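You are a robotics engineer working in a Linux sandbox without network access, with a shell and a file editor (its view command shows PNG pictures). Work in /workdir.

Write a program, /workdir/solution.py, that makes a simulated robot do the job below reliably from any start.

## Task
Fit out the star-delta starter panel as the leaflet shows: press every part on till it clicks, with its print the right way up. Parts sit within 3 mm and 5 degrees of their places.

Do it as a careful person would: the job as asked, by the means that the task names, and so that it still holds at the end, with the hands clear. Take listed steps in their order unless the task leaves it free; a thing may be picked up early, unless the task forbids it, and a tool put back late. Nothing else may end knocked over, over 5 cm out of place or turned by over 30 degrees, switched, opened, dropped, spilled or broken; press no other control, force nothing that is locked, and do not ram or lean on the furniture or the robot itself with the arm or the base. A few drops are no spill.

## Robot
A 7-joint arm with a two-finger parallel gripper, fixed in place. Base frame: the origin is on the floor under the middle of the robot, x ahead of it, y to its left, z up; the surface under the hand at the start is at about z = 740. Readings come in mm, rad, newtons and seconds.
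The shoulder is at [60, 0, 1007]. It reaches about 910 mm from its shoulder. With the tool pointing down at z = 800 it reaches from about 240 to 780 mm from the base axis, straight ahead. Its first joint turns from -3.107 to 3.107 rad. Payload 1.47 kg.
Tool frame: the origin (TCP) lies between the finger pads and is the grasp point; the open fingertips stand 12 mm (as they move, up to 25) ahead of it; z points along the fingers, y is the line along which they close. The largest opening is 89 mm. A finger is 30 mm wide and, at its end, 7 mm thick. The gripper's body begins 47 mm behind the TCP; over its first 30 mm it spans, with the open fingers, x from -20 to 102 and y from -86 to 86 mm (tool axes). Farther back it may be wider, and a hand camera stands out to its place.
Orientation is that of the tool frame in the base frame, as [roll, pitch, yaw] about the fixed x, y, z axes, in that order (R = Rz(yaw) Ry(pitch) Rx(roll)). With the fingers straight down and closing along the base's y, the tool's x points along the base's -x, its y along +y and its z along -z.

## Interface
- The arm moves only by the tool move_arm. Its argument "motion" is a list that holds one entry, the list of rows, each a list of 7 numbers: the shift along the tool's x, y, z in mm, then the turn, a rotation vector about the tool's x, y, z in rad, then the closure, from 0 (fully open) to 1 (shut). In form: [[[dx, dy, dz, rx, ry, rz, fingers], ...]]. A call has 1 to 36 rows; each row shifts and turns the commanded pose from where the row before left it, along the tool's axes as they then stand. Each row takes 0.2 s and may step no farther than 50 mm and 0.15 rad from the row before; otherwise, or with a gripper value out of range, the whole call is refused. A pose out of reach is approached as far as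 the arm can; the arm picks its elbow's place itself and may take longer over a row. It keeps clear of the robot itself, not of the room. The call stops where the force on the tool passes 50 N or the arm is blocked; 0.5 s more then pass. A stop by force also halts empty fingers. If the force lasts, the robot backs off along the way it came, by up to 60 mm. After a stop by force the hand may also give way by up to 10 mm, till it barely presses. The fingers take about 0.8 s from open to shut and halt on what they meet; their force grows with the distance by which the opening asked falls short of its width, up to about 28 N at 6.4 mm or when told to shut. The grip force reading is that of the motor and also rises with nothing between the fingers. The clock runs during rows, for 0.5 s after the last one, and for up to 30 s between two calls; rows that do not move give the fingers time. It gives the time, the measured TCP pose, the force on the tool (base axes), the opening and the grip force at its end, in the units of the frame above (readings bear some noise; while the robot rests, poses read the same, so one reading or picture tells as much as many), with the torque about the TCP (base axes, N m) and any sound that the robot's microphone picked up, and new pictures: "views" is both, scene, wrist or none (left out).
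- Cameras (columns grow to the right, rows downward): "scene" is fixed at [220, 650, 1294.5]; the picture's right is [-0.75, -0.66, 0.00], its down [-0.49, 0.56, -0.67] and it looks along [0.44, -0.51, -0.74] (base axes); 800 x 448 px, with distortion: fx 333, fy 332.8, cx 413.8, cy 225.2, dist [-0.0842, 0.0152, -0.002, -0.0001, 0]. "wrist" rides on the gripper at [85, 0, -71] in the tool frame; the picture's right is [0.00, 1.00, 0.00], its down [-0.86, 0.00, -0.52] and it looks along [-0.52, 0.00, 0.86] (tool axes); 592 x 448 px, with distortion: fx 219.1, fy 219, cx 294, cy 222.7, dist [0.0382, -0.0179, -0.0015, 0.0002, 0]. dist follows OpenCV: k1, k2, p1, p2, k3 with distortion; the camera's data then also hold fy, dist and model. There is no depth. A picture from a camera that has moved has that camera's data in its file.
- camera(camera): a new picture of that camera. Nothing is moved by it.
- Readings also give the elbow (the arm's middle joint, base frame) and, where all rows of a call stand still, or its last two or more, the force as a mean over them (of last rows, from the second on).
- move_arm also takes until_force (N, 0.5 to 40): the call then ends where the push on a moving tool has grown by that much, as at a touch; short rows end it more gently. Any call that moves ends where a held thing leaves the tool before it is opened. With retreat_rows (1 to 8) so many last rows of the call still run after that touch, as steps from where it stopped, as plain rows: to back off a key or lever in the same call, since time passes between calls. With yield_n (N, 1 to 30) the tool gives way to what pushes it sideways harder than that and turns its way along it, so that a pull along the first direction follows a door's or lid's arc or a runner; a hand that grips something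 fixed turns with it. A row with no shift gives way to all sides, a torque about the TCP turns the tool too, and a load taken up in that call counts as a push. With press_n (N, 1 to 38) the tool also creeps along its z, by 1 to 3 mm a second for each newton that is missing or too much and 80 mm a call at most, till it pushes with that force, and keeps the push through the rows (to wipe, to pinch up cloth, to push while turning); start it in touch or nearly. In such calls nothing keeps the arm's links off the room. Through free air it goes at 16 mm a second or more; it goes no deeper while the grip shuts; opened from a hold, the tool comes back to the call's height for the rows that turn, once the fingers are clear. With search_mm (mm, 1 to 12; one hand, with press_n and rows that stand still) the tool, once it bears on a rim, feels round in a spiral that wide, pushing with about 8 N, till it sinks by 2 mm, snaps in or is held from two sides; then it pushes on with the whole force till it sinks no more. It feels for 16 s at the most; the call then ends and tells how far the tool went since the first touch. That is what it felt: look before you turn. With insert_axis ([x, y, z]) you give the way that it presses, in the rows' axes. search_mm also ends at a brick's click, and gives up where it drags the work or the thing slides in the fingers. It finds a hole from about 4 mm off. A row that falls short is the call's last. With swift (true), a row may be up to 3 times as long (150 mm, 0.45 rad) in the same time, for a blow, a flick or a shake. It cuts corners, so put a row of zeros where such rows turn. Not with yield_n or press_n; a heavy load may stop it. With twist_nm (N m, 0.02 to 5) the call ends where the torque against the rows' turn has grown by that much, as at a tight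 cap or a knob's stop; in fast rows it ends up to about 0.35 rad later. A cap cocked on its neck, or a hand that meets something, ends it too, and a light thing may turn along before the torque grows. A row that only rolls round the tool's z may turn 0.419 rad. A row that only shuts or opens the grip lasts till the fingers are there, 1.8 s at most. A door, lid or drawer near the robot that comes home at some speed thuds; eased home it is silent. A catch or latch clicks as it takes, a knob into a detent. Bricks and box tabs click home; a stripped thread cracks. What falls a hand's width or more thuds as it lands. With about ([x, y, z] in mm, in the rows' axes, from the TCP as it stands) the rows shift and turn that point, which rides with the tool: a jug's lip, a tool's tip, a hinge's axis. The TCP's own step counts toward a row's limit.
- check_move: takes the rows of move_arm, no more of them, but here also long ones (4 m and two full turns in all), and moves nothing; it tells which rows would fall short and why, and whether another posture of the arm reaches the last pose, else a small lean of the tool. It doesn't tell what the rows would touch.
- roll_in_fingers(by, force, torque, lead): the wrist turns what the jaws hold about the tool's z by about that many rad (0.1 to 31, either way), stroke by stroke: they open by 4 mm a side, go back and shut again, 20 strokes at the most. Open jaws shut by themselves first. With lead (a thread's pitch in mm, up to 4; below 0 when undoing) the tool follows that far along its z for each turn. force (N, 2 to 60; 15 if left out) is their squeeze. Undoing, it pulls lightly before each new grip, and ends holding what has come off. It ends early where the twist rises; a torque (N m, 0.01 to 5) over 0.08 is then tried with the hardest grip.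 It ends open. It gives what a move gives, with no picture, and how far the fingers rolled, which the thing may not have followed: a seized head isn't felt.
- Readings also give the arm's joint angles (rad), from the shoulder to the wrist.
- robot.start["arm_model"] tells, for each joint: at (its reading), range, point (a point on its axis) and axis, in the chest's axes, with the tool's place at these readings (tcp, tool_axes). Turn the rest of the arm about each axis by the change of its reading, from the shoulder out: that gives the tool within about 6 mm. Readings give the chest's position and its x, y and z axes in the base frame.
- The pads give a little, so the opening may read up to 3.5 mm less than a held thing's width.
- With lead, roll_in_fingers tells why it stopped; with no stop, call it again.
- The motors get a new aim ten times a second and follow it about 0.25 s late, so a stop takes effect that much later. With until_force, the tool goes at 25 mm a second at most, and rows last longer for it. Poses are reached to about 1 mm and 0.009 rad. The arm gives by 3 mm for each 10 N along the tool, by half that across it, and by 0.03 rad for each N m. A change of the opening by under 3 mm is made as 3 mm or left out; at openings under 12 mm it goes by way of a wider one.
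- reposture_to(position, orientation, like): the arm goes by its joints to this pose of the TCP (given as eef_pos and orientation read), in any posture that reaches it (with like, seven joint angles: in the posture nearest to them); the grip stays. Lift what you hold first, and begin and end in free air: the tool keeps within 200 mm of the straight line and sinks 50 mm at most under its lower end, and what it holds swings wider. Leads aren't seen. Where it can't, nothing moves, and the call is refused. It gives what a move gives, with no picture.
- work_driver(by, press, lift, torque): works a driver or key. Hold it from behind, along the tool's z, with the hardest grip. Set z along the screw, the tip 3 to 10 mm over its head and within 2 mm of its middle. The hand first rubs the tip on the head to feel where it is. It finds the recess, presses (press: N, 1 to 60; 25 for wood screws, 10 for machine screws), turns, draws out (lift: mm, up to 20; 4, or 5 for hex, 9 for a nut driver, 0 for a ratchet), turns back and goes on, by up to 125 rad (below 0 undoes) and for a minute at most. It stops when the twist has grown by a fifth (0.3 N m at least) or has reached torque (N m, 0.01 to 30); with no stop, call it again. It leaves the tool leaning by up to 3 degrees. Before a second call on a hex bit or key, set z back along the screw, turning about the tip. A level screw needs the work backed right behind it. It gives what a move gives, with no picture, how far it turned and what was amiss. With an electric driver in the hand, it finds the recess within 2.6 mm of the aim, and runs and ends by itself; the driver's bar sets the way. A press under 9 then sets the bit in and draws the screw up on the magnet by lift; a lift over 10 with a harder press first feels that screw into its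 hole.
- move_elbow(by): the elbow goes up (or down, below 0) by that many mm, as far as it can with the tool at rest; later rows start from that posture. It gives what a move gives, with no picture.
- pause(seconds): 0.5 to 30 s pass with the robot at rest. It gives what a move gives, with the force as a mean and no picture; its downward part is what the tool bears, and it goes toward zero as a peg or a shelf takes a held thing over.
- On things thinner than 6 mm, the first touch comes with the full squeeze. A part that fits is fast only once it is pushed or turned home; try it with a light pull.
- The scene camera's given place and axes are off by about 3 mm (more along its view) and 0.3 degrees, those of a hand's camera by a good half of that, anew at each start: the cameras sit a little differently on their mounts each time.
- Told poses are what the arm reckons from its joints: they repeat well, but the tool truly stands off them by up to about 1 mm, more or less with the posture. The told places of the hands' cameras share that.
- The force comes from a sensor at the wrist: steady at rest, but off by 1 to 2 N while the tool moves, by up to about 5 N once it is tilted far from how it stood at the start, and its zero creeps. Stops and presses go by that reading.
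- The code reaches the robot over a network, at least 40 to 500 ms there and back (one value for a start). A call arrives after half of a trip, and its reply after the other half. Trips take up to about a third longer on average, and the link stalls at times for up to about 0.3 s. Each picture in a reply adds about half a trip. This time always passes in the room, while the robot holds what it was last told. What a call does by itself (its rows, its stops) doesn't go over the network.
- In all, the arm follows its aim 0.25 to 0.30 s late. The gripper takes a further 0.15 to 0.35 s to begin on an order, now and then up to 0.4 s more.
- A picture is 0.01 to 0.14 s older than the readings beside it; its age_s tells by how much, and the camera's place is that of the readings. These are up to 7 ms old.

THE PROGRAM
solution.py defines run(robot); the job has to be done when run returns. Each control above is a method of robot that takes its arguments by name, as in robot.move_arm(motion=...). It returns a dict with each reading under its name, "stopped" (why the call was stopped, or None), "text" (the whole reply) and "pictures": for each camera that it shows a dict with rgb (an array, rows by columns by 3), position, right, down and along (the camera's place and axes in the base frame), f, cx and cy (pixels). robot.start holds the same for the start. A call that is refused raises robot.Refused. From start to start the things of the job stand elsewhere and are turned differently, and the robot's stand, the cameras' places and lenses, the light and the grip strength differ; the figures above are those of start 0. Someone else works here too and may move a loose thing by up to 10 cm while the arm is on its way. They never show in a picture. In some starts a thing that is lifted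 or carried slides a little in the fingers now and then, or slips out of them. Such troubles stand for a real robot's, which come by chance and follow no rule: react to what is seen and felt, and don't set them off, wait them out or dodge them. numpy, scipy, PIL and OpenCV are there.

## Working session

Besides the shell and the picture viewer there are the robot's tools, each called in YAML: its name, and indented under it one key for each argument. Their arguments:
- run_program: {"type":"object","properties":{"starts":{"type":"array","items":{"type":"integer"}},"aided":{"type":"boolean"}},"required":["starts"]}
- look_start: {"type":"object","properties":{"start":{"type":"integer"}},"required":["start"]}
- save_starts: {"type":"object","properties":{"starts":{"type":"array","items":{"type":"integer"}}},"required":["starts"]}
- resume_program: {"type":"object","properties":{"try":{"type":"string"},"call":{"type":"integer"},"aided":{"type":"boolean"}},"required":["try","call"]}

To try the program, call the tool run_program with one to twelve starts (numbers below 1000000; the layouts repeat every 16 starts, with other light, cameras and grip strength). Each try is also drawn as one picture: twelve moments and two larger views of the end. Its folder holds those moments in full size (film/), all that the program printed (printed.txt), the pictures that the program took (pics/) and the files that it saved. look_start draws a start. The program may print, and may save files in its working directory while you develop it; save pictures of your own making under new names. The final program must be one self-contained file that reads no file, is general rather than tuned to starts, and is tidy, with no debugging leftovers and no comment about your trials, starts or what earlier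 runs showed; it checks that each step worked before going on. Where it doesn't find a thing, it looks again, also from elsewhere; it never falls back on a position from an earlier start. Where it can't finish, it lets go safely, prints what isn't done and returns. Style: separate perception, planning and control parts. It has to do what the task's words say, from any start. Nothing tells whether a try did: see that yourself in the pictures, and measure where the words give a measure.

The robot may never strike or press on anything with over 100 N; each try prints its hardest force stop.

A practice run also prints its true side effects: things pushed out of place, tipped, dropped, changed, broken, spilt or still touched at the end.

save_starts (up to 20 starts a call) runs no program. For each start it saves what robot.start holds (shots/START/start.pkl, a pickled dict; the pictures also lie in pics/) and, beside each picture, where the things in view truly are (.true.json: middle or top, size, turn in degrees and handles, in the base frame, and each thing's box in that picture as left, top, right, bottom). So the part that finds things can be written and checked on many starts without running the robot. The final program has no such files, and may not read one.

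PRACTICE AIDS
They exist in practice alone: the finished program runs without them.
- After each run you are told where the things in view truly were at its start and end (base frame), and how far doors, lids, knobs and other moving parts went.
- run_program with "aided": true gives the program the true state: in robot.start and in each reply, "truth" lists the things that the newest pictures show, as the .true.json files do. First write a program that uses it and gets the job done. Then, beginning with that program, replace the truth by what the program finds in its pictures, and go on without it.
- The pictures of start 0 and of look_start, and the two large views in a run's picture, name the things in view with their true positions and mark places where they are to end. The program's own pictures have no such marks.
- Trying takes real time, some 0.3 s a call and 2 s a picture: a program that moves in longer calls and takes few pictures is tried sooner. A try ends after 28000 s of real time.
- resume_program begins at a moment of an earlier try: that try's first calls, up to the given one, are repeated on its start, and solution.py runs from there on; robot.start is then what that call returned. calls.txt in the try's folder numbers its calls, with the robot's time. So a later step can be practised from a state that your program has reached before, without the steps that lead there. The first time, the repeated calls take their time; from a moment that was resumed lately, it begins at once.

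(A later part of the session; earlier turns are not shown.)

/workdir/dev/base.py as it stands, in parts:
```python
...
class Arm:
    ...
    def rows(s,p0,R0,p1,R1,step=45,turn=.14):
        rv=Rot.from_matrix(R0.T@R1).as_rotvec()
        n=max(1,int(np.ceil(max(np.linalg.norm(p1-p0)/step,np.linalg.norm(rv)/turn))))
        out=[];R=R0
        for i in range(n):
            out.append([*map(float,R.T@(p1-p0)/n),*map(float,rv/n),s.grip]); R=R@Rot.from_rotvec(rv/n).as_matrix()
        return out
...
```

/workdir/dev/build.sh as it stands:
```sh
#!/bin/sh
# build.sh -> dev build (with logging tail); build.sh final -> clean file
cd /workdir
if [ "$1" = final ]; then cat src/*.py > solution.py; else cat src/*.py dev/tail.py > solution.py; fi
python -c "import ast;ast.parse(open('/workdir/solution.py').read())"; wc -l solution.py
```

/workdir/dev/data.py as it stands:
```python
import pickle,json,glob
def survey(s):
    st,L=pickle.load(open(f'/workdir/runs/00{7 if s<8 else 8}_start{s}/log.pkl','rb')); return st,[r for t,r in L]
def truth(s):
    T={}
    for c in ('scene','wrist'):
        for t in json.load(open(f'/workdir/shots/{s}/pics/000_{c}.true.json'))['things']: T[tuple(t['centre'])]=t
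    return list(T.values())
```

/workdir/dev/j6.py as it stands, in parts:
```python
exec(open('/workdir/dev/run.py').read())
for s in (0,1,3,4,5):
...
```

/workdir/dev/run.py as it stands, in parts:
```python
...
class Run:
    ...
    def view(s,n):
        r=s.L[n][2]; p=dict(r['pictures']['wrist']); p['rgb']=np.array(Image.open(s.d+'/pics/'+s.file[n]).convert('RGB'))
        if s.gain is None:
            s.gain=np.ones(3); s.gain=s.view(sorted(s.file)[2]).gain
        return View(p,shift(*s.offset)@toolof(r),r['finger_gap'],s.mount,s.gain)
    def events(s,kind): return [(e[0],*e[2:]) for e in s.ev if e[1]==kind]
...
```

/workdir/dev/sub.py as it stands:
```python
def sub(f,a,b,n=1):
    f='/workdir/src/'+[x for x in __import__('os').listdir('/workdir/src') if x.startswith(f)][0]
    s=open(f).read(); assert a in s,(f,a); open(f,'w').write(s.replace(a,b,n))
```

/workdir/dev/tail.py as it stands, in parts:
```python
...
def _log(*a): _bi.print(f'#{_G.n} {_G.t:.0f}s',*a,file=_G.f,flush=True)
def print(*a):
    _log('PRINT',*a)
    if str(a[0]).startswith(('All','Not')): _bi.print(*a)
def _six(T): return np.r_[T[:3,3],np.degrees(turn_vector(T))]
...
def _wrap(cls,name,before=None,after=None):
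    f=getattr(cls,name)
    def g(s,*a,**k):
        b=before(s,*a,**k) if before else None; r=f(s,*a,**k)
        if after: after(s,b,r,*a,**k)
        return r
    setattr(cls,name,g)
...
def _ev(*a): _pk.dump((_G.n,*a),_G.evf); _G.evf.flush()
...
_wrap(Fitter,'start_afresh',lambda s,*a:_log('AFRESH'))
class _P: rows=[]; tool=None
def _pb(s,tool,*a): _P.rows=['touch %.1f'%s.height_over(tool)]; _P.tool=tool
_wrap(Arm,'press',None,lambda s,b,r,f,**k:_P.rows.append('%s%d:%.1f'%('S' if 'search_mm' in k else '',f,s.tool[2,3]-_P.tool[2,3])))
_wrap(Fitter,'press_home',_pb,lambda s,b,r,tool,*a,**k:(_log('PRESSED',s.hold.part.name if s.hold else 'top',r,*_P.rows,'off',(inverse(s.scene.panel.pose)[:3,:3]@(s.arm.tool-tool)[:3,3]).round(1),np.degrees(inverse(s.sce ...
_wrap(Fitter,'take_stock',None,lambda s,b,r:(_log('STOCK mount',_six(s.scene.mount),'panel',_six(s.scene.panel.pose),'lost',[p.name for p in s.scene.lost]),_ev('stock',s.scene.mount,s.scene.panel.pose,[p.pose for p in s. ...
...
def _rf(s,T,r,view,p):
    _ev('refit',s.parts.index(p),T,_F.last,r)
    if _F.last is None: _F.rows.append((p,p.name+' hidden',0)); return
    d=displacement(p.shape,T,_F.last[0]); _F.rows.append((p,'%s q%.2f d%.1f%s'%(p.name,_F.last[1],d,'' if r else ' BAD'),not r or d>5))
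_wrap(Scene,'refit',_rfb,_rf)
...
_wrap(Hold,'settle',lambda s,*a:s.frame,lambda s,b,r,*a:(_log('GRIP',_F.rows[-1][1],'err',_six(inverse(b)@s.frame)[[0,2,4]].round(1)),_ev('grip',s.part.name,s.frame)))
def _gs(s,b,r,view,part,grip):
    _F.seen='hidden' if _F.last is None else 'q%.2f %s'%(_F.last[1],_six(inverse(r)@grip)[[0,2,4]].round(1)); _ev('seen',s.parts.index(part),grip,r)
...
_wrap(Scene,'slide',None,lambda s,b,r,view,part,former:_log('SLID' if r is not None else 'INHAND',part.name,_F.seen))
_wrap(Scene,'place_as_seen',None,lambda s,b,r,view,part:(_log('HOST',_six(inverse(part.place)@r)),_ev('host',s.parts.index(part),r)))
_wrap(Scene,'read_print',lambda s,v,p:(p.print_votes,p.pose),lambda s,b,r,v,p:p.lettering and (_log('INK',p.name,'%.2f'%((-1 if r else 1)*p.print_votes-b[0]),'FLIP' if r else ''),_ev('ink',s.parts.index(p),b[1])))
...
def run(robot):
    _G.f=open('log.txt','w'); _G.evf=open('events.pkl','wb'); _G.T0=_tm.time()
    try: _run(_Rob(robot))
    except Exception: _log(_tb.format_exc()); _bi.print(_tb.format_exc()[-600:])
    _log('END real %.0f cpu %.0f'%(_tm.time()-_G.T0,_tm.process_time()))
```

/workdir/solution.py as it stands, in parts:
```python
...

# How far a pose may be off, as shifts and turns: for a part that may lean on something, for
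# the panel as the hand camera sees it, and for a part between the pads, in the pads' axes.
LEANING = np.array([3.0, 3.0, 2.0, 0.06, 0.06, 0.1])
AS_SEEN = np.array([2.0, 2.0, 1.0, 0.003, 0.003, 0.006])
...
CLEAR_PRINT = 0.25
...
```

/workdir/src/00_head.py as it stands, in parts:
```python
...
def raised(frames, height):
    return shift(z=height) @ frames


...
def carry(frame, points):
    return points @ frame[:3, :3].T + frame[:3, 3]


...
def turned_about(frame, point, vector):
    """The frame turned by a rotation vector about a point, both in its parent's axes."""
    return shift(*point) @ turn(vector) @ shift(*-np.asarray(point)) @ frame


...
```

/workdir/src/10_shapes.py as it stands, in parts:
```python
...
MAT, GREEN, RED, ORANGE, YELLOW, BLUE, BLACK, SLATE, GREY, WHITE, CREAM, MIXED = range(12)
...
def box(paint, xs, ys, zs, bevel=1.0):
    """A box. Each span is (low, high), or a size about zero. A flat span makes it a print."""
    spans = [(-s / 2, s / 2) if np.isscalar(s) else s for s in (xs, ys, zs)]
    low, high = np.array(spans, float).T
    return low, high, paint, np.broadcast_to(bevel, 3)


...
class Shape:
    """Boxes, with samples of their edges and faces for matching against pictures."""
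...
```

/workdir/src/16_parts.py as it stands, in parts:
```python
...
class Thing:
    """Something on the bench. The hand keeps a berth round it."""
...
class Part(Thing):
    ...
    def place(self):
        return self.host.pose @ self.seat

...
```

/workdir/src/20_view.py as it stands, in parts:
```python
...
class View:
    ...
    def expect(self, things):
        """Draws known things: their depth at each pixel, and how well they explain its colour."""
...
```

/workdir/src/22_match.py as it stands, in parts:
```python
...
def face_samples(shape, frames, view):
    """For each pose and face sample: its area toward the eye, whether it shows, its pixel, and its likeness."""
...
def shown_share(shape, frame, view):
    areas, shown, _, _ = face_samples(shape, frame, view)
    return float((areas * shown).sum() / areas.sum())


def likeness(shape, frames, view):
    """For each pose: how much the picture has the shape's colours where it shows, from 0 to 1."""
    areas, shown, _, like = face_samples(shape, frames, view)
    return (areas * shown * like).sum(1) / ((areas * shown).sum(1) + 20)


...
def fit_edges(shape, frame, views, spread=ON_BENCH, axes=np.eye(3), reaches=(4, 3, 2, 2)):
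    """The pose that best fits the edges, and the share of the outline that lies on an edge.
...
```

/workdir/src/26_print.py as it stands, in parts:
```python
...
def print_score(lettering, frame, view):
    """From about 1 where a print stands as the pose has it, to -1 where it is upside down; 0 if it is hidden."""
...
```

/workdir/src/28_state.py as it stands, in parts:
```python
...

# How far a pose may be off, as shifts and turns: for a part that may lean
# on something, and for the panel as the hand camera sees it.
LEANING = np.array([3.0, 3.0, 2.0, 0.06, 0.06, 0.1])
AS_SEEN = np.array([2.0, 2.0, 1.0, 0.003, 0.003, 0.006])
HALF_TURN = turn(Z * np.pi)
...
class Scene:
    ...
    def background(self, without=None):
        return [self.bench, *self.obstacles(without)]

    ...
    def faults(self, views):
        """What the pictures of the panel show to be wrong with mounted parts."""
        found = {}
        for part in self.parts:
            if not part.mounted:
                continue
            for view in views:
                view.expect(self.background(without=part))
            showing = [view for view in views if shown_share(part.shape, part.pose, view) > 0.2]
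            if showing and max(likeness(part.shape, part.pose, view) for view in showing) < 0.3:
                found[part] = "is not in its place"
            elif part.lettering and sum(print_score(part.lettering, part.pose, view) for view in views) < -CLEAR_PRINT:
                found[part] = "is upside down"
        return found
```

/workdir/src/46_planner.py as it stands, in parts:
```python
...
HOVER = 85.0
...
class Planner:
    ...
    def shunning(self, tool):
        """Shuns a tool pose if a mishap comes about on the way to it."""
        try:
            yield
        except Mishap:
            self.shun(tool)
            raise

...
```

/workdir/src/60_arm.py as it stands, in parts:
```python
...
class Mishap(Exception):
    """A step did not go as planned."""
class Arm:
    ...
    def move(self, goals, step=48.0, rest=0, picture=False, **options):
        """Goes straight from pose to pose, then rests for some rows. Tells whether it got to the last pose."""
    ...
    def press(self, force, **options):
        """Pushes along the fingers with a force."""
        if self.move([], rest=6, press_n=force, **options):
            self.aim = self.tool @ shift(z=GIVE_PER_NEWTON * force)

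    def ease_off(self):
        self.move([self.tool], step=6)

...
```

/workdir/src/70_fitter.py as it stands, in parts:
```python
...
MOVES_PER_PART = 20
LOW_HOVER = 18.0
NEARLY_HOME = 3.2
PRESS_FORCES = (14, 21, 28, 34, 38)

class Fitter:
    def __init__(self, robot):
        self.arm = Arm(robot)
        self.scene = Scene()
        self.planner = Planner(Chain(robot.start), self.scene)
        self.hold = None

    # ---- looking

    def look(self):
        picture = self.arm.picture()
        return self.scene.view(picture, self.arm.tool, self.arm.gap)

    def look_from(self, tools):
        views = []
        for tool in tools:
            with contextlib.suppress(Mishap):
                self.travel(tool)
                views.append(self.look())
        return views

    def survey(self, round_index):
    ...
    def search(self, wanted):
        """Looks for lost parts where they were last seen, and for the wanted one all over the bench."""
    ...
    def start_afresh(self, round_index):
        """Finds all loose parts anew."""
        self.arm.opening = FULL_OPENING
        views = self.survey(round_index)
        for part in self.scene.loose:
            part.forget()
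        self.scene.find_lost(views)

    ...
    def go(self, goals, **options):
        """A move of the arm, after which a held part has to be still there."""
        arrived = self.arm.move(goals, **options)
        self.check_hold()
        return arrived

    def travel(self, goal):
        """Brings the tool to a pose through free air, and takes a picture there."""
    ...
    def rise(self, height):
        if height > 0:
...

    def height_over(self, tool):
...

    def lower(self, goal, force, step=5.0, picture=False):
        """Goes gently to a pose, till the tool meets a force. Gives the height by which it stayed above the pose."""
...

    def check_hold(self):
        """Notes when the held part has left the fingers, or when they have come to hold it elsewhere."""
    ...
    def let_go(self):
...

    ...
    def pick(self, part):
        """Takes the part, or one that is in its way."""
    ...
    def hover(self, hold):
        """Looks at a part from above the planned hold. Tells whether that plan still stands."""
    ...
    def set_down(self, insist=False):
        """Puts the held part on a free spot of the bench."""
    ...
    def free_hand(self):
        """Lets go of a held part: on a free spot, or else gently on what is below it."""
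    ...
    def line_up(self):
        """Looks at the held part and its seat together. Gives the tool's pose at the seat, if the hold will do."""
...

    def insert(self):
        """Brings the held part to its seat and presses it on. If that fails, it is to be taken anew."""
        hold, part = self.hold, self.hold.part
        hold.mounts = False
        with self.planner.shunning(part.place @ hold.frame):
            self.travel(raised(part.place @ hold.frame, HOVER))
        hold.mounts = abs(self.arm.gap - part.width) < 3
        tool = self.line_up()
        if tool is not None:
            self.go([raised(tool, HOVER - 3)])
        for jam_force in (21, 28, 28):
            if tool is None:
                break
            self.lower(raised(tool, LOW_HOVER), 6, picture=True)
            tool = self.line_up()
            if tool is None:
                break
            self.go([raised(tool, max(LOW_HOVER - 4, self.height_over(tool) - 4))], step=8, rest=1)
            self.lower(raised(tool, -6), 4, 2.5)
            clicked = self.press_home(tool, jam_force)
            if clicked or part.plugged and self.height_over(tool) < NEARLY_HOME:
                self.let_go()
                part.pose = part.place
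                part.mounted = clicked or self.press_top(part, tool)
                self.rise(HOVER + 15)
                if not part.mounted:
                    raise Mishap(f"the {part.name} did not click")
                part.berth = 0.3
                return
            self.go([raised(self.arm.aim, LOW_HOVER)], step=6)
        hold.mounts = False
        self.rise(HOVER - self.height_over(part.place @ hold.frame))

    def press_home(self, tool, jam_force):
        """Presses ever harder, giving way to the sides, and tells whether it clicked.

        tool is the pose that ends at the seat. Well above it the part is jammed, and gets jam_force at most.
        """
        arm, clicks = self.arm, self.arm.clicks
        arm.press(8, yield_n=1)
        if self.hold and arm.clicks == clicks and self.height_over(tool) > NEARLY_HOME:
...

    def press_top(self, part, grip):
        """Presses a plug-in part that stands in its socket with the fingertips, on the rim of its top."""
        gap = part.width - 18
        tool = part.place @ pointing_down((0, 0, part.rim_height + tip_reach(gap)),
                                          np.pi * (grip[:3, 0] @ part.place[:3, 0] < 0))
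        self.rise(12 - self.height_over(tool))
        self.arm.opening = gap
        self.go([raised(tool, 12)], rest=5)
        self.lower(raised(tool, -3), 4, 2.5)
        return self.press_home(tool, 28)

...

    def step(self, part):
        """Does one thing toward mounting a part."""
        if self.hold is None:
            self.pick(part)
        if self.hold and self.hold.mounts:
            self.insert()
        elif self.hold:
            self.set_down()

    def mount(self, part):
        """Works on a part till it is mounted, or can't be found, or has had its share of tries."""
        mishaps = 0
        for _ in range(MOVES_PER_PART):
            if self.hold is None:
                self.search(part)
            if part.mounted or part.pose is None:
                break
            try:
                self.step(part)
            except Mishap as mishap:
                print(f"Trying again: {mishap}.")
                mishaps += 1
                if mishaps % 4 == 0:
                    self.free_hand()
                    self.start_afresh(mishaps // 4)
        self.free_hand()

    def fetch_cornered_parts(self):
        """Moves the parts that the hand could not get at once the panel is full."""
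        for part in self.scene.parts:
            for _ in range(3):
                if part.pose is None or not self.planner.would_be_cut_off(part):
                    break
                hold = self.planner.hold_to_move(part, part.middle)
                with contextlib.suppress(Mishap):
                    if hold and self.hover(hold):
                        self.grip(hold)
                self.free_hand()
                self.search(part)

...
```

```bash
cd /workdir && cat > /tmp/e1.py <<'EOF'
import sys; sys.path.insert(0,'/workdir/dev')
from sub import sub
s=open('/workdir/src/70_fitter.py').read()
a=s.index('    def insert(self):'); b=s.index('    def press_top(self')
s=s[:a]+'''    def insert(self):
        """Brings the held part to its seat and presses it on. If that fails, it is still in the hand."""
        hold, part = self.hold, self.hold.part
        with self.planner.shunning(part.place @ hold.frame):
            self.travel(raised(part.place @ hold.frame, HOVER))
        tool = self.line_up()
        if tool is not None:
            self.go([raised(tool, HOVER - 3)])
        for jam_force in (21, 28, 28):
            if tool is None:
                break
            self.lower(raised(tool, LOW_HOVER), 6, picture=True)
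            tool = self.line_up()
            if tool is None:
                break
            self.go([raised(tool, max(LOW_HOVER - 4, self.height_over(tool) - 4))], step=8, rest=1)
            self.lower(raised(tool, -6), 4, 2.5)
            clicked = self.press_home(part, tool, jam_force)
            if clicked or part.plugged and self.height_over(tool) < PLUG_STROKE:
                self.let_go()
                part.pose = part.place
                part.mounted = clicked or self.press_top(part, tool)
                self.rise(HOVER + 15)
                if not part.mounted:
                    raise Mishap(f"the {part.name} did not click")
                part.berth = 0.3
                return
            self.go([raised(self.arm.aim, LOW_HOVER)], step=6)
        self.rise(HOVER - self.height_over(part.place @ hold.frame))

    def press_home(self, part, tool, jam_force):
        """Presses ever harder, giving way to the sides, and tells whether it clicked.

        tool is the pose that ends at the seat. More than a stroke above it the part is jammed,
        and gets jam_force at most.
        """
        arm, clicks = self.arm, self.arm.clicks
        stroke = PLUG_STROKE if part.plugged else CLIP_STROKE
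        arm.press(8, yield_n=1)
        if self.hold and arm.clicks == clicks and self.height_over(tool) > stroke:
            arm.press(10, search_mm=4)
        for force in PRESS_FORCES:
            height = self.height_over(tool)
            if arm.clicks > clicks or height > stroke and force > jam_force:
                break
            if self.hold and part.plugged and height < -2:
                break
            self.straighten(tool, part.place[:3, 3])
            arm.press(force, yield_n=2)
        arm.ease_off()
        if arm.clicks > clicks:
            return True
        self.check_hold()
        return False

    def straighten(self, tool, pivot):
        """Takes out the lean that the tool has got against a pose, by a turn about a point."""
        lean = np.cross(self.arm.tool[:3, 2], tool[:3, 2])
        if np.linalg.norm(lean) > 0.012:
            self.arm.nudge(turned_about(self.arm.aim, pivot, lean))

'''+s[b:]
s=s.replace("return self.press_home(tool, 28)","return self.press_home(part, tool, 28)")
s=s.replace("NEARLY_HOME = 3.2\n","CLIP_STROKE, PLUG_STROKE = 3.2, 6.8\n")
a=s.index('    def step(self, part):'); b=s.index('    def fetch_cornered_parts')
s=s[:a]+'''    def mount(self, part):
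        """Works on a part till it is mounted, or can't be found, or has had its share of tries."""
        self.mishaps, fresh_starts = 0, 0
        for _ in range(MOVES_PER_PART):
            if self.mishaps >= 4:
                self.mishaps, fresh_starts = 0, fresh_starts + 1
                self.start_afresh(fresh_starts)
            self.search(part)
            if part.mounted or part.pose is None:
                break
            with self.trying():
                self.pick(part)
                if self.hold and self.hold.mounts:
                    self.insert()
            self.free_hand()

'''+s[b:]
s=s.replace('''        self.hold = None

    # ---- looking
''','''        self.hold = None
        self.mishaps = 0

    @contextlib.contextmanager
    def trying(self):
        """Notes a mishap and goes on."""
        try:
            yield
        except Mishap as mishap:
            print(f"A step is given up: {mishap}.")
            self.mishaps += 1

    # ---- looking
''')
s=s.replace('''            with contextlib.suppress(Mishap):
                if self.hold:
                    self.set_down(insist)
        with contextlib.suppress(Mishap):
''','''            with self.trying():
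                if self.hold:
                    self.set_down(insist)
        with self.trying():
''')
s=s.replace('''                with contextlib.suppress(Mishap):
                    if hold and self.hover(hold):''','''                with self.trying():
                    if hold and self.hover(hold):''')
open('/workdir/src/70_fitter.py','w').write(s)
sub('60','''    def ease_off(self):''','''    def nudge(self, aim):
        """Changes the aim of a tool that bears on something."""
        if self.move([aim], step=2):
            self.aim = aim

    def ease_off(self):''')
sub('28','''            showing = [view for view in views if shown_share(part.shape, part.pose, view) > 0.2]
            if showing and max(likeness(part.shape, part.pose, view) for view in showing) < 0.3:
                found[part] = "is not in its place"
            elif part.lettering and sum(print_score(part.lettering, part.pose, view) for view in views) < -CLEAR_PRINT:
                found[part] = "is upside down"
''','''            showing = [view for view in views if shown_share(part.shape, part.pose, view) > 0.2]
            if not showing:
                continue
            frame, _ = fit_edges(part.shape, part.pose, showing, SEATED, reaches=(4, 3, 2))
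            if max(likeness(part.shape, frame, view) for view in showing) < 0.3:
                found[part] = "is not in its place"
            elif part.lettering and sum(print_score(part.lettering, frame, view) for view in views) < -CLEAR_PRINT:
                found[part] = "is upside down"
''')
sub('28','''# How far a pose may be off, as shifts and turns: for a part that may lean
# on something, and for the panel as the hand camera sees it.
''','''# How far a pose may be off, as shifts and turns: for a part that may lean on
# something, for one in its seat, and for the panel as the hand camera sees it.
''')
sub('28','''AS_SEEN =''','''SEATED = np.array([2.0, 2.0, 1.0, 0.03, 0.03, 0.03])
AS_SEEN =''')
sub('22','''def likeness(shape, frames, view):
    """For each pose: how much the picture has the shape's colours where it shows, from 0 to 1."""
    areas, shown, _, like = face_samples(shape, frames, view)
    return (areas * shown * like).sum(1) / ((areas * shown).sum(1) + 20)''','''def likeness(shape, frame, view):
    """How much the picture has the shape's colours where it shows, from 0 to 1."""
    areas, shown, _, like = face_samples(shape, frame, view)
    return float((areas * shown * like).sum() / ((areas * shown).sum() + 20))''')
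EOF
python /tmp/e1.py; grep -n "likeness(" src/*.py; cat dev/j6.py; cat dev/run.py; cat dev/env.py
```

```text
src/22_match.py:33:def likeness(shape, frame, view):
src/22_match.py:206:    return 0.6 * share + 0.4 * float(np.mean([likeness(shape, frame, view) for view in views]))
src/28_state.py:94:            elif part is target or likeness(part.shape, part.pose, view) < 0.3:
src/28_state.py:126:            if max(likeness(part.shape, frame, view) for view in showing) < 0.3:
exec(open('/workdir/dev/run.py').read())
for s in (0,1,3,4,5):
    R=Run(f'011_start{s}'); S=Scene(); S.panel.pose=R.panel; st=R.events('stock')[0][-1]; S.bench=Thing('b',Shape([box(MAT,*st[0][:2],(-30,0))],edge_step=200),st[1])
    for p in S.parts: p.pose=p.place; p.mounted=True
    ns=sorted(R.file); last=max(e[0] for e in R.events('pressed')); ns=[n for n in ns if n>last]; V=[R.view(n) for n in ns]; print(s,ns)
    for p in S.parts:
        o=[]
        for v in V:
            v.expect(S.background(without=p)); o.append('%.1f/%.1f'%(shown_share(p.shape,p.pose,v),likeness(p.shape,p.pose,v))+('/%+.2f'%print_score(p.lettering,p.pose,v) if p.lettering else ''))
        if s in(4,) or p.plugged or 'contactor' in p.name and 'star' not in p.name: print('  ',p.name[:10],*o)
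exec(open('/workdir/dev/env.py').read())
from PIL import Image
import os
class Run:
    def __init__(s,name):
        s.d='/workdir/runs/'+name; s.L={}; f=open(s.d+'/replies.pkl','rb')
        while True:
            try: n,k,r=pickle.load(f)
            except Exception: break
            if isinstance(r,dict): s.L[r.get('n',0)]=(n,k,r)
        s.ev=[]; f=open(s.d+'/events.pkl','rb')
        while True:
            try: e=pickle.load(f)
            except Exception: break
            s.ev+=e if isinstance(e,list) else [e]
        st=[e for e in s.ev if e[1]=='stock'][0]; s.mount,s.panel=st[2],st[3]; s.poses=st[4]
        s.pics=sorted(f for f in os.listdir(s.d+'/pics') if f.endswith('wrist.png'))
        ns=[n for n in sorted(s.L) if n and 'wrist' in s.L[n][2].get('pictures',{})]
        s.pics=[p for p in s.pics if not p.startswith('000')]
        s.file=dict(zip(ns,s.pics)); s.gain=None
        A=np.concatenate([np.c_[toolof(s.L[n][2])[:3,:3],np.eye(3)] for n in ns]); b=np.concatenate([np.array(s.L[n][2]['pictures']['wrist']['position'])-s.L[n][2]['eef_pos'] for n in ns])
        s.offset=np.linalg.lstsq(A,b,rcond=None)[0][3:]
    def view(s,n):
        r=s.L[n][2]; p=dict(r['pictures']['wrist']); p['rgb']=np.array(Image.open(s.d+'/pics/'+s.file[n]).convert('RGB'))
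        if s.gain is None:
            s.gain=np.ones(3); s.gain=s.view(sorted(s.file)[2]).gain
        return View(p,shift(*s.offset)@toolof(r),r['finger_gap'],s.mount,s.gain)
    def events(s,kind): return [(e[0],*e[2:]) for e in s.ev if e[1]==kind]
PARTS=Scene().parts
import glob,pickle,time,sys
for _f in sorted(glob.glob('/workdir/src/*.py')): exec(compile(open(_f).read(),_f,'exec'))
exec(open('/workdir/dev/data.py').read())
np.set_printoptions(precision=2,suppress=True,linewidth=170)
def toolof(r): return pose(Rotation.from_euler('xyz',r['orientation']).as_matrix(),r['eef_pos'])
def mkviews(L,mount=np.eye(4)):
    out=[];g=np.ones(3)
    for r in L: out.append(View(r['pictures']['wrist'],toolof(r),r['finger_gap'],mount,g)); g=out[-1].gain
    return out
def draw(v,things,k=1,mask=False):
    im=np.clip(255*(v.rgb*v.gain/255)**.8,0,255).astype(np.uint8)[...,::-1].copy()
    if mask: im[v.hand_depth<5000,2]=160
    im=cv2.resize(im,None,fx=k,fy=k,interpolation=cv2.INTER_CUBIC)
    for t in things:
        p,o=outline(t.shape,t.pose,v)
        for q in (v.project(p)+.5)*k-.5: cv2.circle(im,(int(q[0]*8),int(q[1]*8)),5,(255,0,255),-1,cv2.LINE_AA,3)
    return im
def grid(ims,n):
    ims=list(ims)+[ims[0]*0]*(-len(ims)%n); return np.vstack([np.hstack(ims[i:i+n]) for i in range(0,len(ims),n)])
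def crop(v,t,n=230,show=True):
    c=carry(t.pose,t.shape.middle); u=v.project(c); s=t.shape.radius*v.lens[0,0]/max(v.distances(c),20)*1.25; k=n/(2*s)
    M=np.array([[k,0,n/2-k*u[0]],[0,k,n/2-k*u[1]]]); im=cv2.warpAffine(np.clip(255*(v.rgb*v.gain/255)**.8,0,255).astype(np.uint8)[...,::-1],M,(n,n),flags=cv2.INTER_CUBIC)
    if show:
        for q in v.project(outline(t.shape,t.pose,v)[0])@M[:,:2].T+M[:,2]: cv2.circle(im,(int(q[0]*8),int(q[1]*8)),7,(255,0,255),-1,cv2.LINE_AA,3)
    return im
class TT:
    def __init__(s,shape,pose): s.shape=shape; s.pose=pose
```

```bash
cd /workdir && cat > dev/j6.py <<'EOF'
exec(open('/workdir/dev/run.py').read())
for name in sys.argv[1:]:
    R=Run(name); S=Scene(); S.panel.pose=R.panel; st=R.events('stock')[0][-1]; S.bench=Thing('b',Shape([box(MAT,*st[0][:2],(-30,0))],edge_step=200),st[1])
    for p in S.parts: p.pose=p.place; p.mounted=True
    ns=sorted(R.file); last=max(e[0] for e in R.events('pressed')); ns=[n for n in ns if n>last]; V=[R.view(n) for n in ns]; print(name,ns,{p.name:f for p,f in S.faults(V).items()})
    o=[]
    for p in S.parts:
        for v in V: v.expect(S.background(without=p))
        sh=[v for v in V if shown_share(p.shape,p.pose,v)>.2]
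        T,q=fit_edges(p.shape,p.pose,sh,SEATED,reaches=(4,3,2))
        o.append('%s d%.1f l%.1f'%(p.name[:6],np.linalg.norm(carry(T,p.shape.middle)-p.middle),max([likeness(p.shape,T,v) for v in sh]+[0]))+(' %+.1f'%sum(print_score(p.lettering,T,v) for v in V) if p.lettering else ''))
    print('  ','; '.join(o))
EOF
python dev/j6.py 011_start0 011_start1 011_start3 011_start4 011_start5
python - <<'EOF'
s=open('/workdir/dev/tail.py').read()
a=s.index("def _gs("); b=s.index("_wrap(Scene,'place_as_seen'")
s=s[:a]+'''_wrap(Landmarks,'follow',None,lambda s,b,r,view,tol:r is not None and (_log('SLID',_six(r)[[0,2,4]].round(1),len(s.points)),_ev('slid',r)))
'''+s[b:]
s=s.replace("('' if r else ' BAD')","X").replace("'' if r else ' BAD'),not r or d>5))","'' if r is not None else ' BAD'),r is None or d>5))")
s=s.replace("def _pb(s,tool,*a)","def _pb(s,part,tool,*a)").replace("lambda s,b,r,tool,*a,**k:(_log('PRESSED'","lambda s,b,r,part,tool,*a,**k:(_log('PRESSED'")
s=s.replace("class _P:","_wrap(Arm,'nudge',None,lambda s,b,r,*a:_P.rows.append('N'))\nclass _P:")
open('/workdir/dev/tail.py','w').write(s)
EOF
sh dev/build.sh
```

```text
011_start0 [594, 595, 596, 598, 599] {}
   yellow d0.2 l0.6; green  d0.1 l0.6; red te d0.4 l0.7; blue t d0.3 l0.9; left e d0.2 l0.7; right  d0.3 l0.8; three- d0.3 l0.7 +2.8; contro d0.2 l0.6 +2.7; timer  d0.2 l0.8 +0.0; main c d0.8 l0.8 +0.0; delta  d0.5 l0.8 +2.0; star c d0.5 l0.8 +3.3; overlo d0.5 l0.8 +2.8; relay  d0.4 l0.6 +1.5; plug-i d0.5 l0.8 +3.2; plug-i d0.9 l0.8 +3.9; auxili d0.7 l0.8 +1.4
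011_start1 [650, 651, 652, 654, 655] {}
   yellow d0.4 l0.6; green  d0.3 l0.6; red te d0.3 l0.7; blue t d0.3 l0.8; left e d0.3 l0.6; right  d0.3 l0.8; three- d0.3 l0.8 +2.8; contro d0.2 l0.6 +4.4; timer  d0.5 l0.6 +0.0; main c d0.7 l0.9 +0.0; delta  d0.1 l0.8 +2.7; star c d0.4 l0.8 +3.5; overlo d0.2 l0.8 +2.8; relay  d0.4 l0.6 +1.2; plug-i d0.5 l0.8 +3.3; plug-i d0.8 l0.8 +4.0; auxili d0.7 l0.8 +1.5
011_start3 [657, 658, 659, 661, 662] {}
   yellow d0.3 l0.6; green  d0.2 l0.6; red te d0.1 l0.7; blue t d0.2 l0.8; left e d0.1 l0.7; right  d0.9 l0.8; three- d0.3 l0.8 +2.8; contro d0.1 l0.6 +4.4; timer  d0.5 l0.6 +0.0; main c d1.1 l0.9 +0.0; delta  d0.1 l0.8 +2.8; star c d0.4 l0.8 +3.2; overlo d0.3 l0.8 +2.6; relay  d0.2 l0.5 +0.6; plug-i d0.5 l0.8 +2.8; plug-i d0.9 l0.8 +3.9; auxili d1.0 l0.8 +1.3
011_start4 [620, 621, 622, 623] {}
   yellow d0.4 l0.7; green  d0.2 l0.6; red te d0.2 l0.7; blue t d0.3 l0.9; left e d0.2 l0.6; right  d0.5 l0.8; three- d0.2 l0.8 +2.8; contro d0.1 l0.6 +3.7; timer  d0.7 l0.6 +0.0; main c d0.7 l0.9 +0.0; delta  d0.1 l0.8 +2.7; star c d0.2 l0.8 +2.7; overlo d0.3 l0.9 +2.3; relay  d0.3 l0.6 +0.7; plug-i d0.3 l0.8 +2.5; plug-i d0.8 l0.7 +1.2; auxili d0.6 l0.8 +1.3
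011_start5 [585, 586, 587, 588] {}
   yellow d0.1 l0.6; green  d0.3 l0.6; red te d0.5 l0.7; blue t d0.4 l0.9; left e d0.4 l0.6; right  d0.5 l0.8; three- d0.3 l0.8 +2.8; contro d0.1 l0.6 +3.7; timer  d0.1 l0.5 +0.0; main c d0.5 l0.8 +0.0; delta  d0.2 l0.8 +2.0; star c d0.3 l0.8 +2.6; overlo d0.3 l0.8 +2.2; relay  d0.6 l0.7 +0.7; plug-i d0.9 l0.8 +2.5; plug-i d1.3 l0.7 +3.1; auxili d0.4 l0.8 +1.3
2350 solution.py
```

```bash
cd /workdir && (nohup sh -c 'while true; do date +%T; free -m | sed -n 2p; ps -eo rss,cmd --sort=-rss | head -4 | cut -c1-80; sleep 60; done' > /tmp/mem.log 2>&1 &) ; sleep 1; cat /tmp/mem.log
```

```text
17:24:39
Mem:            3984         356        3493          13         362        3628
  RSS CMD
13636 /process_api --firecracker-init --addr 0.0.0.0:2024 --max-ws-buffer-size 3
 5308 bash /dev/fd/3
```

run_program:
  starts: [6,7,8,9,10,11,12,13]

```text
start 6: the program ran to its end; ended at 1872 s after 739 calls; force stops 0; side effects: none; picture: runs/012_start6/film.png
truly, at the start (base frame, mm): end stop middle [681.0, 302.0, 746.0], turned 179.0 degrees; terminal block middle [255.0, -249.0, 748.0], turned 132.0 degrees; terminal block middle [237.0, -26.0, 748.0], turned 17.0 degrees; terminal block middle [286.0, 426.0, 748.0], turned 136.0 degrees; terminal block middle [479.0, -316.0, 748.0], turned -26.0 degrees; end stop middle [571.0, -206.0, 746.0], turned 18.0 degrees; timer base middle [358.0, 336.0, 754.0], turned -93.0 degrees; control breaker middle [448.0, 310.0, 778.0], turned -116.0 degrees; three-pole breaker middle [547.0, 214.0, 767.0], turned -68.0 degrees; relay base middle [386.0, -461.0, 754.0], turned 144.0 degrees; overload relay middle [585.0, -295.0, 762.0], turned -93.0 degrees; small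 contactor middle [373.0, -282.0, 762.0], turned -19.0 degrees; small contactor middle [546.0, 470.0, 762.0], turned 78.0 degrees; main contactor middle [447.0, 205.0, 767.0], turned -146.0 degrees; auxiliary block middle [262.0, 172.0, 756.0], turned 93.0 degrees; plug-in timer middle [423.0, 458.0, 760.0], turned -4.0 degrees
truly, at the end (base frame, mm): end stop middle [477.0, -184.0, 769.0], turned 90.0 degrees; terminal block middle [477.0, -106.0, 775.0], turned -90.0 degrees; terminal block middle [477.0, -126.0, 775.0], turned 90.0 degrees; terminal block middle [477.0, -146.0, 775.0], turned 90.0 degrees; terminal block middle [477.0, -166.0, 775.0], turned 90.0 degrees; end stop middle [477.0, -88.0, 769.0], turned 90.0 degrees; timer base middle [477.0, -38.0, 762.0], turned -90.0 degrees; control breaker middle [477.0, 11.0, 786.0], turned -90.0 degrees; three-pole breaker middle [477.0, 63.0, 786.0], turned -90.0 degrees; relay base middle [353.0, -180.0, 762.0], turned -90.0 degrees; overload relay middle [353.0, -121.0, 782.0], turned -90.0 degrees; small contactor middle [353.0, 1.0, 788.0], turned -90.0 degrees; small contactor middle [353.0, -60.0, 788.0], turned -90.0 degrees; main contactor middle [353.0, 67.0, 791.0], turned -90.0 degrees; auxiliary block middle [353.0, 67.0, 844.0], turned -90.0 degrees; plug-in timer middle [477.0, -38.0, 802.0], turned -90.0 degrees
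All parts are mounted.

start 7: the program ran to its end; ended at 3020 s after 1192 calls; force stops 0; side effects: none; picture: runs/012_start7/film.png
truly, at the start (base frame, mm): end stop middle [266.0, 350.0, 746.0], turned 100.0 degrees; terminal block middle [285.0, -92.0, 748.0], turned -128.0 degrees; terminal block middle [520.0, -387.0, 748.0], turned -162.0 degrees; terminal block middle [338.0, 578.0, 748.0], turned -132.0 degrees; terminal block middle [742.0, -288.0, 748.0], turned 1.0 degrees; end stop middle [533.0, -161.0, 746.0], turned -168.0 degrees; timer base middle [385.0, 338.0, 754.0], turned -173.0 degrees; control breaker middle [435.0, 416.0, 778.0], turned -63.0 degrees; three-pole breaker middle [635.0, 597.0, 767.0], turned 160.0 degrees; relay base middle [633.0, -218.0, 754.0], turned 90.0 degrees; overload relay middle [446.0, -192.0, 762.0], turned -164.0 degrees; small contactor middle [343.0, -325.0, 762.0], turned 149.0 degrees; small contactor middle [324.0, 452.0, 762.0], turned 89.0 degrees; main contactor middle [294.0, 218.0, 767.0], turned 71.0 degrees; auxiliary block middle [484.0, 580.0, 756.0], turned 104.0 degrees; plug-in timer middle [601.0, 336.0, 760.0], turned 111.0 degrees
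truly, at the end (base frame, mm): end stop middle [527.0, -34.0, 769.0], turned 90.0 degrees; terminal block middle [527.0, 44.0, 775.0], turned 90.0 degrees; terminal block middle [527.0, 24.0, 775.0], turned 91.0 degrees; terminal block middle [527.0, 4.0, 775.0], turned -90.0 degrees; terminal block middle [527.0, -16.0, 775.0], turned 90.0 degrees; end stop middle [527.0, 62.0, 769.0], turned 90.0 degrees; timer base middle [527.0, 112.0, 762.0], turned -90.0 degrees; control breaker middle [527.0, 161.0, 786.0], turned -90.0 degrees; three-pole breaker middle [527.0, 213.0, 786.0], turned -90.0 degrees; relay base middle [403.0, -30.0, 762.0], turned -90.0 degrees; overload relay middle [403.0, 29.0, 782.0], turned -90.0 degrees; small contactor middle [403.0, 90.0, 788.0], turned -90.0 degrees; small contactor middle [327.0, 402.0, 762.0], turned -67.0 degrees; main contactor middle [410.0, 163.0, 787.0], turned 90.0 degrees; auxiliary block middle [484.0, 580.0, 756.0], turned 104.0 degrees; plug-in timer middle [527.0, 112.0, 802.0], turned -90.0 degrees
Not done: the main contactor is not mounted; the delta contactor is not mounted; the auxiliary block is not mounted.

start 8: the program ran to its end; ended at 1322 s after 588 calls; force stops 0; side effects: none; picture: runs/012_start8/film.png
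truly, at the start (base frame, mm): end stop middle [647.0, 123.0, 746.0], turned -96.0 degrees; terminal block middle [300.0, -305.0, 748.0], turned -179.0 degrees; terminal block middle [308.0, -208.0, 748.0], turned -91.0 degrees; terminal block middle [327.0, 165.0, 748.0], turned 84.0 degrees; terminal block middle [378.0, -470.0, 748.0], turned -6.0 degrees; end stop middle [325.0, -551.0, 746.0], turned -83.0 degrees; timer base middle [462.0, 243.0, 754.0], turned -136.0 degrees; control breaker middle [450.0, 180.0, 778.0], turned -87.0 degrees; three-pole breaker middle [439.0, 344.0, 767.0], turned 164.0 degrees; relay base middle [628.0, -174.0, 754.0], turned 3.0 degrees; overload relay middle [750.0, -453.0, 762.0], turned 51.0 degrees; small contactor middle [486.0, -412.0, 762.0], turned 117.0 degrees; small contactor middle [692.0, 246.0, 762.0], turned 138.0 degrees; main contactor middle [461.0, 103.0, 767.0], turned -34.0 degrees; auxiliary block middle [320.0, 43.0, 756.0], turned 170.0 degrees; plug-in timer middle [623.0, 11.0, 760.0], turned 20.0 degrees
truly, at the end (base frame, mm): terminal block middle [527.0, -206.0, 775.0], turned 90.0 degrees; terminal block middle [527.0, -226.0, 775.0], turned 90.0 degrees; terminal block middle [527.0, -246.0, 775.0], turned 90.0 degrees; terminal block middle [527.0, -266.0, 775.0], turned 90.0 degrees; end stop middle [527.0, -188.0, 769.0], turned 90.0 degrees; timer base middle [527.0, -138.0, 762.0], turned -90.0 degrees; control breaker middle [527.0, -89.0, 786.0], turned -90.0 degrees; three-pole breaker middle [527.0, -37.0, 786.0], turned -90.0 degrees; relay base middle [403.0, -280.0, 762.0], turned -90.0 degrees; overload relay middle [403.0, -221.0, 782.0], turned -90.0 degrees; small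 contactor middle [403.0, -160.0, 788.0], turned -90.0 degrees; small contactor middle [403.0, -99.0, 788.0], turned -90.0 degrees; main contactor middle [403.0, -33.0, 791.0], turned -90.0 degrees; auxiliary block middle [403.0, -33.0, 844.0], turned -90.0 degrees; plug-in timer middle [527.0, -138.0, 802.0], turned -90.0 degrees; plug-in relay middle [403.0, -280.0, 790.0], turned -91.0 degrees
All parts are mounted.

start 9: the program ran to its end; ended at 1576 s after 611 calls; force stops 0; side effects: none; picture: runs/012_start9/film.png
truly, at the start (base frame, mm): end stop middle [590.0, 260.0, 746.0], turned 12.0 degrees; terminal block middle [329.0, -306.0, 748.0], turned -108.0 degrees; terminal block middle [396.0, -507.0, 748.0], turned 171.0 degrees; terminal block middle [362.0, 161.0, 748.0], turned -133.0 degrees; terminal block middle [537.0, -390.0, 748.0], turned 8.0 degrees; end stop middle [287.0, -193.0, 746.0], turned 42.0 degrees; timer base middle [550.0, 418.0, 754.0], turned 20.0 degrees; control breaker middle [458.0, 251.0, 778.0], turned -81.0 degrees; three-pole breaker middle [571.0, 130.0, 767.0], turned 1.0 degrees; overload relay middle [536.0, -530.0, 762.0], turned 107.0 degrees; small contactor middle [430.0, -392.0, 762.0], turned 99.0 degrees; small contactor middle [690.0, 241.0, 762.0], turned -92.0 degrees; main contactor middle [397.0, 332.0, 767.0], turned 178.0 degrees; auxiliary block middle [282.0, 95.0, 756.0], turned 106.0 degrees; plug-in timer middle [471.0, 146.0, 760.0], turned 135.0 degrees; plug-in relay middle [312.0, -492.0, 751.0], turned -27.0 degrees
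truly, at the end (base frame, mm): end stop middle [527.0, -138.0, 769.0], turned -90.0 degrees; terminal block middle [527.0, -156.0, 775.0], turned 90.0 degrees; terminal block middle [527.0, -176.0, 775.0], turned 90.0 degrees; terminal block middle [527.0, -196.0, 775.0], turned 90.0 degrees; terminal block middle [527.0, -216.0, 775.0], turned 90.0 degrees; timer base middle [527.0, -88.0, 762.0], turned -90.0 degrees; control breaker middle [527.0, -39.0, 786.0], turned -90.0 degrees; three-pole breaker middle [527.0, 13.0, 786.0], turned -90.0 degrees; relay base middle [403.0, -230.0, 762.0], turned -90.0 degrees; overload relay middle [403.0, -171.0, 782.0], turned -90.0 degrees; small contactor middle [403.0, -110.0, 788.0], turned -90.0 degrees; small contactor middle [403.0, -49.0, 788.0], turned -90.0 degrees; main contactor middle [403.0, 17.0, 791.0], turned -90.0 degrees; auxiliary block middle [403.0, 17.0, 844.0], turned -90.0 degrees; plug-in timer middle [527.0, -88.0, 802.0], turned -90.0 degrees; plug-in relay middle [403.0, -230.0, 790.0], turned -90.0 degrees
All parts are mounted.

start 10: the program ran to its end; ended at 1602 s after 638 calls; force stops 0; side effects: none; picture: runs/012_start10/film.png
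truly, at the start (base frame, mm): end stop middle [217.0, 551.0, 746.0], turned 71.0 degrees; terminal block middle [875.0, 1.0, 748.0], turned 32.0 degrees; terminal block middle [789.0, -101.0, 748.0], turned -45.0 degrees; terminal block middle [453.0, 625.0, 748.0], turned 171.0 degrees; terminal block middle [732.0, 14.0, 748.0], turned 24.0 degrees; end stop middle [656.0, 127.0, 746.0], turned -149.0 degrees; timer base middle [129.0, 524.0, 754.0], turned 31.0 degrees; control breaker middle [190.0, 424.0, 778.0], turned -35.0 degrees; three-pole breaker middle [387.0, 507.0, 767.0], turned -76.0 degrees; relay base middle [360.0, 132.0, 754.0], turned -156.0 degrees; overload relay middle [733.0, 206.0, 762.0], turned -3.0 degrees; small contactor middle [546.0, 35.0, 762.0], turned -147.0 degrees; small contactor middle [73.0, 608.0, 762.0], turned 29.0 degrees; main contactor middle [291.0, 429.0, 783.0], turned -32.0 degrees; auxiliary block middle [251.0, 249.0, 756.0], turned 166.0 degrees; plug-in timer middle [70.0, 440.0, 760.0], turned 24.0 degrees
truly, at the end (base frame, mm): terminal block middle [554.0, 262.0, 775.0], turned 135.0 degrees; terminal block middle [568.0, 248.0, 775.0], turned 136.0 degrees; terminal block middle [582.0, 234.0, 775.0], turned 135.0 degrees; terminal block middle [596.0, 220.0, 775.0], turned 135.0 degrees; end stop middle [541.0, 275.0, 769.0], turned 135.0 degrees; timer base middle [506.0, 311.0, 762.0], turned -45.0 degrees; control breaker middle [471.0, 345.0, 786.0], turned -45.0 degrees; three-pole breaker middle [434.0, 382.0, 786.0], turned -45.0 degrees; relay base middle [518.0, 122.0, 762.0], turned -45.0 degrees; overload relay middle [476.0, 164.0, 782.0], turned -45.0 degrees; small contactor middle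 [390.0, 251.0, 788.0], turned -45.0 degrees; small contactor middle [433.0, 208.0, 788.0], turned -45.0 degrees; main contactor middle [343.0, 297.0, 791.0], turned -45.0 degrees; auxiliary block middle [343.0, 297.0, 844.0], turned -45.0 degrees; plug-in timer middle [506.0, 311.0, 802.0], turned -45.0 degrees; plug-in relay middle [518.0, 122.0, 790.0], turned -45.0 degrees
All parts are mounted.

start 11: the program ran to its end; ended at 1527 s after 621 calls; force stops 0; side effects: none; picture: runs/012_start11/film.png
truly, at the start (base frame, mm): end stop middle [249.0, 411.0, 746.0], turned 152.0 degrees; terminal block middle [627.0, -124.0, 748.0], turned 26.0 degrees; terminal block middle [637.0, 106.0, 748.0], turned -71.0 degrees; terminal block middle [197.0, 321.0, 748.0], turned 30.0 degrees; terminal block middle [518.0, -16.0, 748.0], turned -162.0 degrees; end stop middle [549.0, 71.0, 746.0], turned -129.0 degrees; timer base middle [52.0, 597.0, 754.0], turned -124.0 degrees; control breaker middle [159.0, 538.0, 778.0], turned -73.0 degrees; three-pole breaker middle [185.0, 646.0, 767.0], turned -131.0 degrees; relay base middle [426.0, 46.0, 754.0], turned 21.0 degrees; overload relay middle [792.0, -47.0, 762.0], turned 60.0 degrees; small contactor middle [764.0, 134.0, 762.0], turned -55.0 degrees; small contactor middle [114.0, 417.0, 762.0], turned 121.0 degrees; main contactor middle [315.0, 497.0, 767.0], turned 55.0 degrees; auxiliary block middle [272.0, 241.0, 756.0], turned 66.0 degrees; plug-in timer middle [404.0, 670.0, 760.0], turned 9.0 degrees
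truly, at the end (base frame, mm): terminal block middle [518.0, 298.0, 775.0], turned 135.0 degrees; terminal block middle [532.0, 284.0, 775.0], turned 135.0 degrees; terminal block middle [547.0, 270.0, 775.0], turned 135.0 degrees; terminal block middle [561.0, 255.0, 775.0], turned 135.0 degrees; end stop middle [506.0, 311.0, 769.0], turned 135.0 degrees; timer base middle [470.0, 346.0, 762.0], turned -45.0 degrees; control breaker middle [436.0, 381.0, 786.0], turned -45.0 degrees; three-pole breaker middle [399.0, 417.0, 786.0], turned -45.0 degrees; relay base middle [483.0, 158.0, 762.0], turned -45.0 degrees; overload relay middle [441.0, 200.0, 782.0], turned -45.0 degrees; small contactor middle [355.0, 286.0, 788.0], turned -45.0 degrees; small contactor middle [398.0, 243.0, 788.0], turned -45.0 degrees; main contactor middle [308.0, 333.0, 791.0], turned -45.0 degrees; auxiliary block middle [308.0, 333.0, 844.0], turned -45.0 degrees; plug-in timer middle [470.0, 346.0, 802.0], turned -45.0 degrees; plug-in relay middle [483.0, 158.0, 790.0], turned -45.0 degrees
All parts are mounted.

start 12: the program ran to its end; ended at 1298 s after 493 calls; force stops 0; side effects: none; picture: runs/012_start12/film.png
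truly, at the start (base frame, mm): end stop middle [127.0, 442.0, 746.0], turned -1.0 degrees; terminal block middle [688.0, -23.0, 748.0], turned -78.0 degrees; terminal block middle [363.0, 108.0, 748.0], turned 150.0 degrees; terminal block middle [52.0, 541.0, 748.0], turned -101.0 degrees; terminal block middle [747.0, -64.0, 748.0], turned 77.0 degrees; end stop middle [582.0, 34.0, 746.0], turned 119.0 degrees; timer base middle [291.0, 630.0, 754.0], turned -1.0 degrees; control breaker middle [204.0, 508.0, 778.0], turned -23.0 degrees; three-pole breaker middle [154.0, 678.0, 767.0], turned -55.0 degrees; relay base middle [670.0, -133.0, 754.0], turned 100.0 degrees; overload relay middle [852.0, 68.0, 762.0], turned 13.0 degrees; small contactor middle [755.0, 148.0, 762.0], turned -47.0 degrees; small contactor middle [545.0, 408.0, 780.0], turned -121.0 degrees; main contactor middle [335.0, 438.0, 783.0], turned -61.0 degrees; auxiliary block middle [203.0, 305.0, 756.0], turned -43.0 degrees; plug-in timer middle [258.0, 360.0, 760.0], turned -111.0 degrees
truly, at the end (base frame, mm): end stop middle [609.0, 207.0, 769.0], turned 135.0 degrees; terminal block middle [554.0, 262.0, 775.0], turned 135.0 degrees; terminal block middle [568.0, 248.0, 775.0], turned 135.0 degrees; terminal block middle [582.0, 234.0, 775.0], turned 135.0 degrees; terminal block middle [596.0, 220.0, 775.0], turned 135.0 degrees; end stop middle [541.0, 275.0, 769.0], turned 135.0 degrees; timer base middle [506.0, 311.0, 762.0], turned -45.0 degrees; control breaker middle [471.0, 345.0, 786.0], turned -45.0 degrees; three-pole breaker middle [434.0, 382.0, 786.0], turned -45.0 degrees; relay base middle [518.0, 122.0, 762.0], turned -45.0 degrees; overload relay middle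 [476.0, 164.0, 782.0], turned -45.0 degrees; small contactor middle [390.0, 251.0, 789.0], turned -45.0 degrees; small contactor middle [433.0, 208.0, 788.0], turned -45.0 degrees; main contactor middle [343.0, 297.0, 791.0], turned -45.0 degrees; auxiliary block middle [343.0, 297.0, 844.0], turned -45.0 degrees; plug-in timer middle [505.0, 310.0, 802.0], turned -45.0 degrees
All parts are mounted.

start 13: the program ran to its end; ended at 3479 s after 1453 calls; force stops 0; side effects: none; picture: runs/012_start13/film.png
truly, at the start (base frame, mm): end stop middle [461.0, 382.0, 746.0], turned -180.0 degrees; terminal block middle [293.0, -362.0, 748.0], turned -60.0 degrees; terminal block middle [273.0, -239.0, 748.0], turned 151.0 degrees; terminal block middle [382.0, 305.0, 748.0], turned 4.0 degrees; terminal block middle [251.0, -109.0, 748.0], turned 93.0 degrees; end stop middle [574.0, -260.0, 746.0], turned -133.0 degrees; timer base middle [255.0, 527.0, 754.0], turned -68.0 degrees; control breaker middle [315.0, 396.0, 778.0], turned -79.0 degrees; three-pole breaker middle [484.0, 283.0, 767.0], turned 157.0 degrees; relay base middle [604.0, -372.0, 754.0], turned 96.0 degrees; overload relay middle [423.0, -199.0, 762.0], turned -32.0 degrees; small contactor middle [436.0, -391.0, 762.0], turned 171.0 degrees; small contactor middle [663.0, 375.0, 762.0], turned -85.0 degrees; main contactor middle [440.0, 487.0, 767.0], turned 63.0 degrees; auxiliary block middle [308.0, 276.0, 756.0], turned -148.0 degrees; plug-in timer middle [338.0, 525.0, 760.0], turned 92.0 degrees
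truly, at the end (base frame, mm): end stop middle [477.0, -84.0, 769.0], turned 90.0 degrees; terminal block middle [477.0, -6.0, 775.0], turned 90.0 degrees; terminal block middle [477.0, -26.0, 775.0], turned -90.0 degrees; terminal block middle [477.0, -46.0, 775.0], turned 90.0 degrees; terminal block middle [477.0, -66.0, 775.0], turned 90.0 degrees; end stop middle [477.0, 12.0, 769.0], turned 90.0 degrees; timer base middle [477.0, 62.0, 762.0], turned -90.0 degrees; control breaker middle [477.0, 111.0, 786.0], turned -90.0 degrees; three-pole breaker middle [477.0, 163.0, 786.0], turned -90.0 degrees; relay base middle [353.0, -80.0, 762.0], turned -90.0 degrees; overload relay middle [353.0, -21.0, 782.0], turned -90.0 degrees; small contactor middle [353.0, 40.0, 788.0], turned -90.0 degrees; small contactor middle [353.0, 101.0, 789.0], turned -90.0 degrees; main contactor middle [353.0, 167.0, 791.0], turned -90.0 degrees; auxiliary block middle [353.0, 167.0, 844.0], turned -90.0 degrees; plug-in timer middle [476.0, 62.0, 802.0], turned -90.0 degrees
Not done: the delta contactor is not mounted.
```

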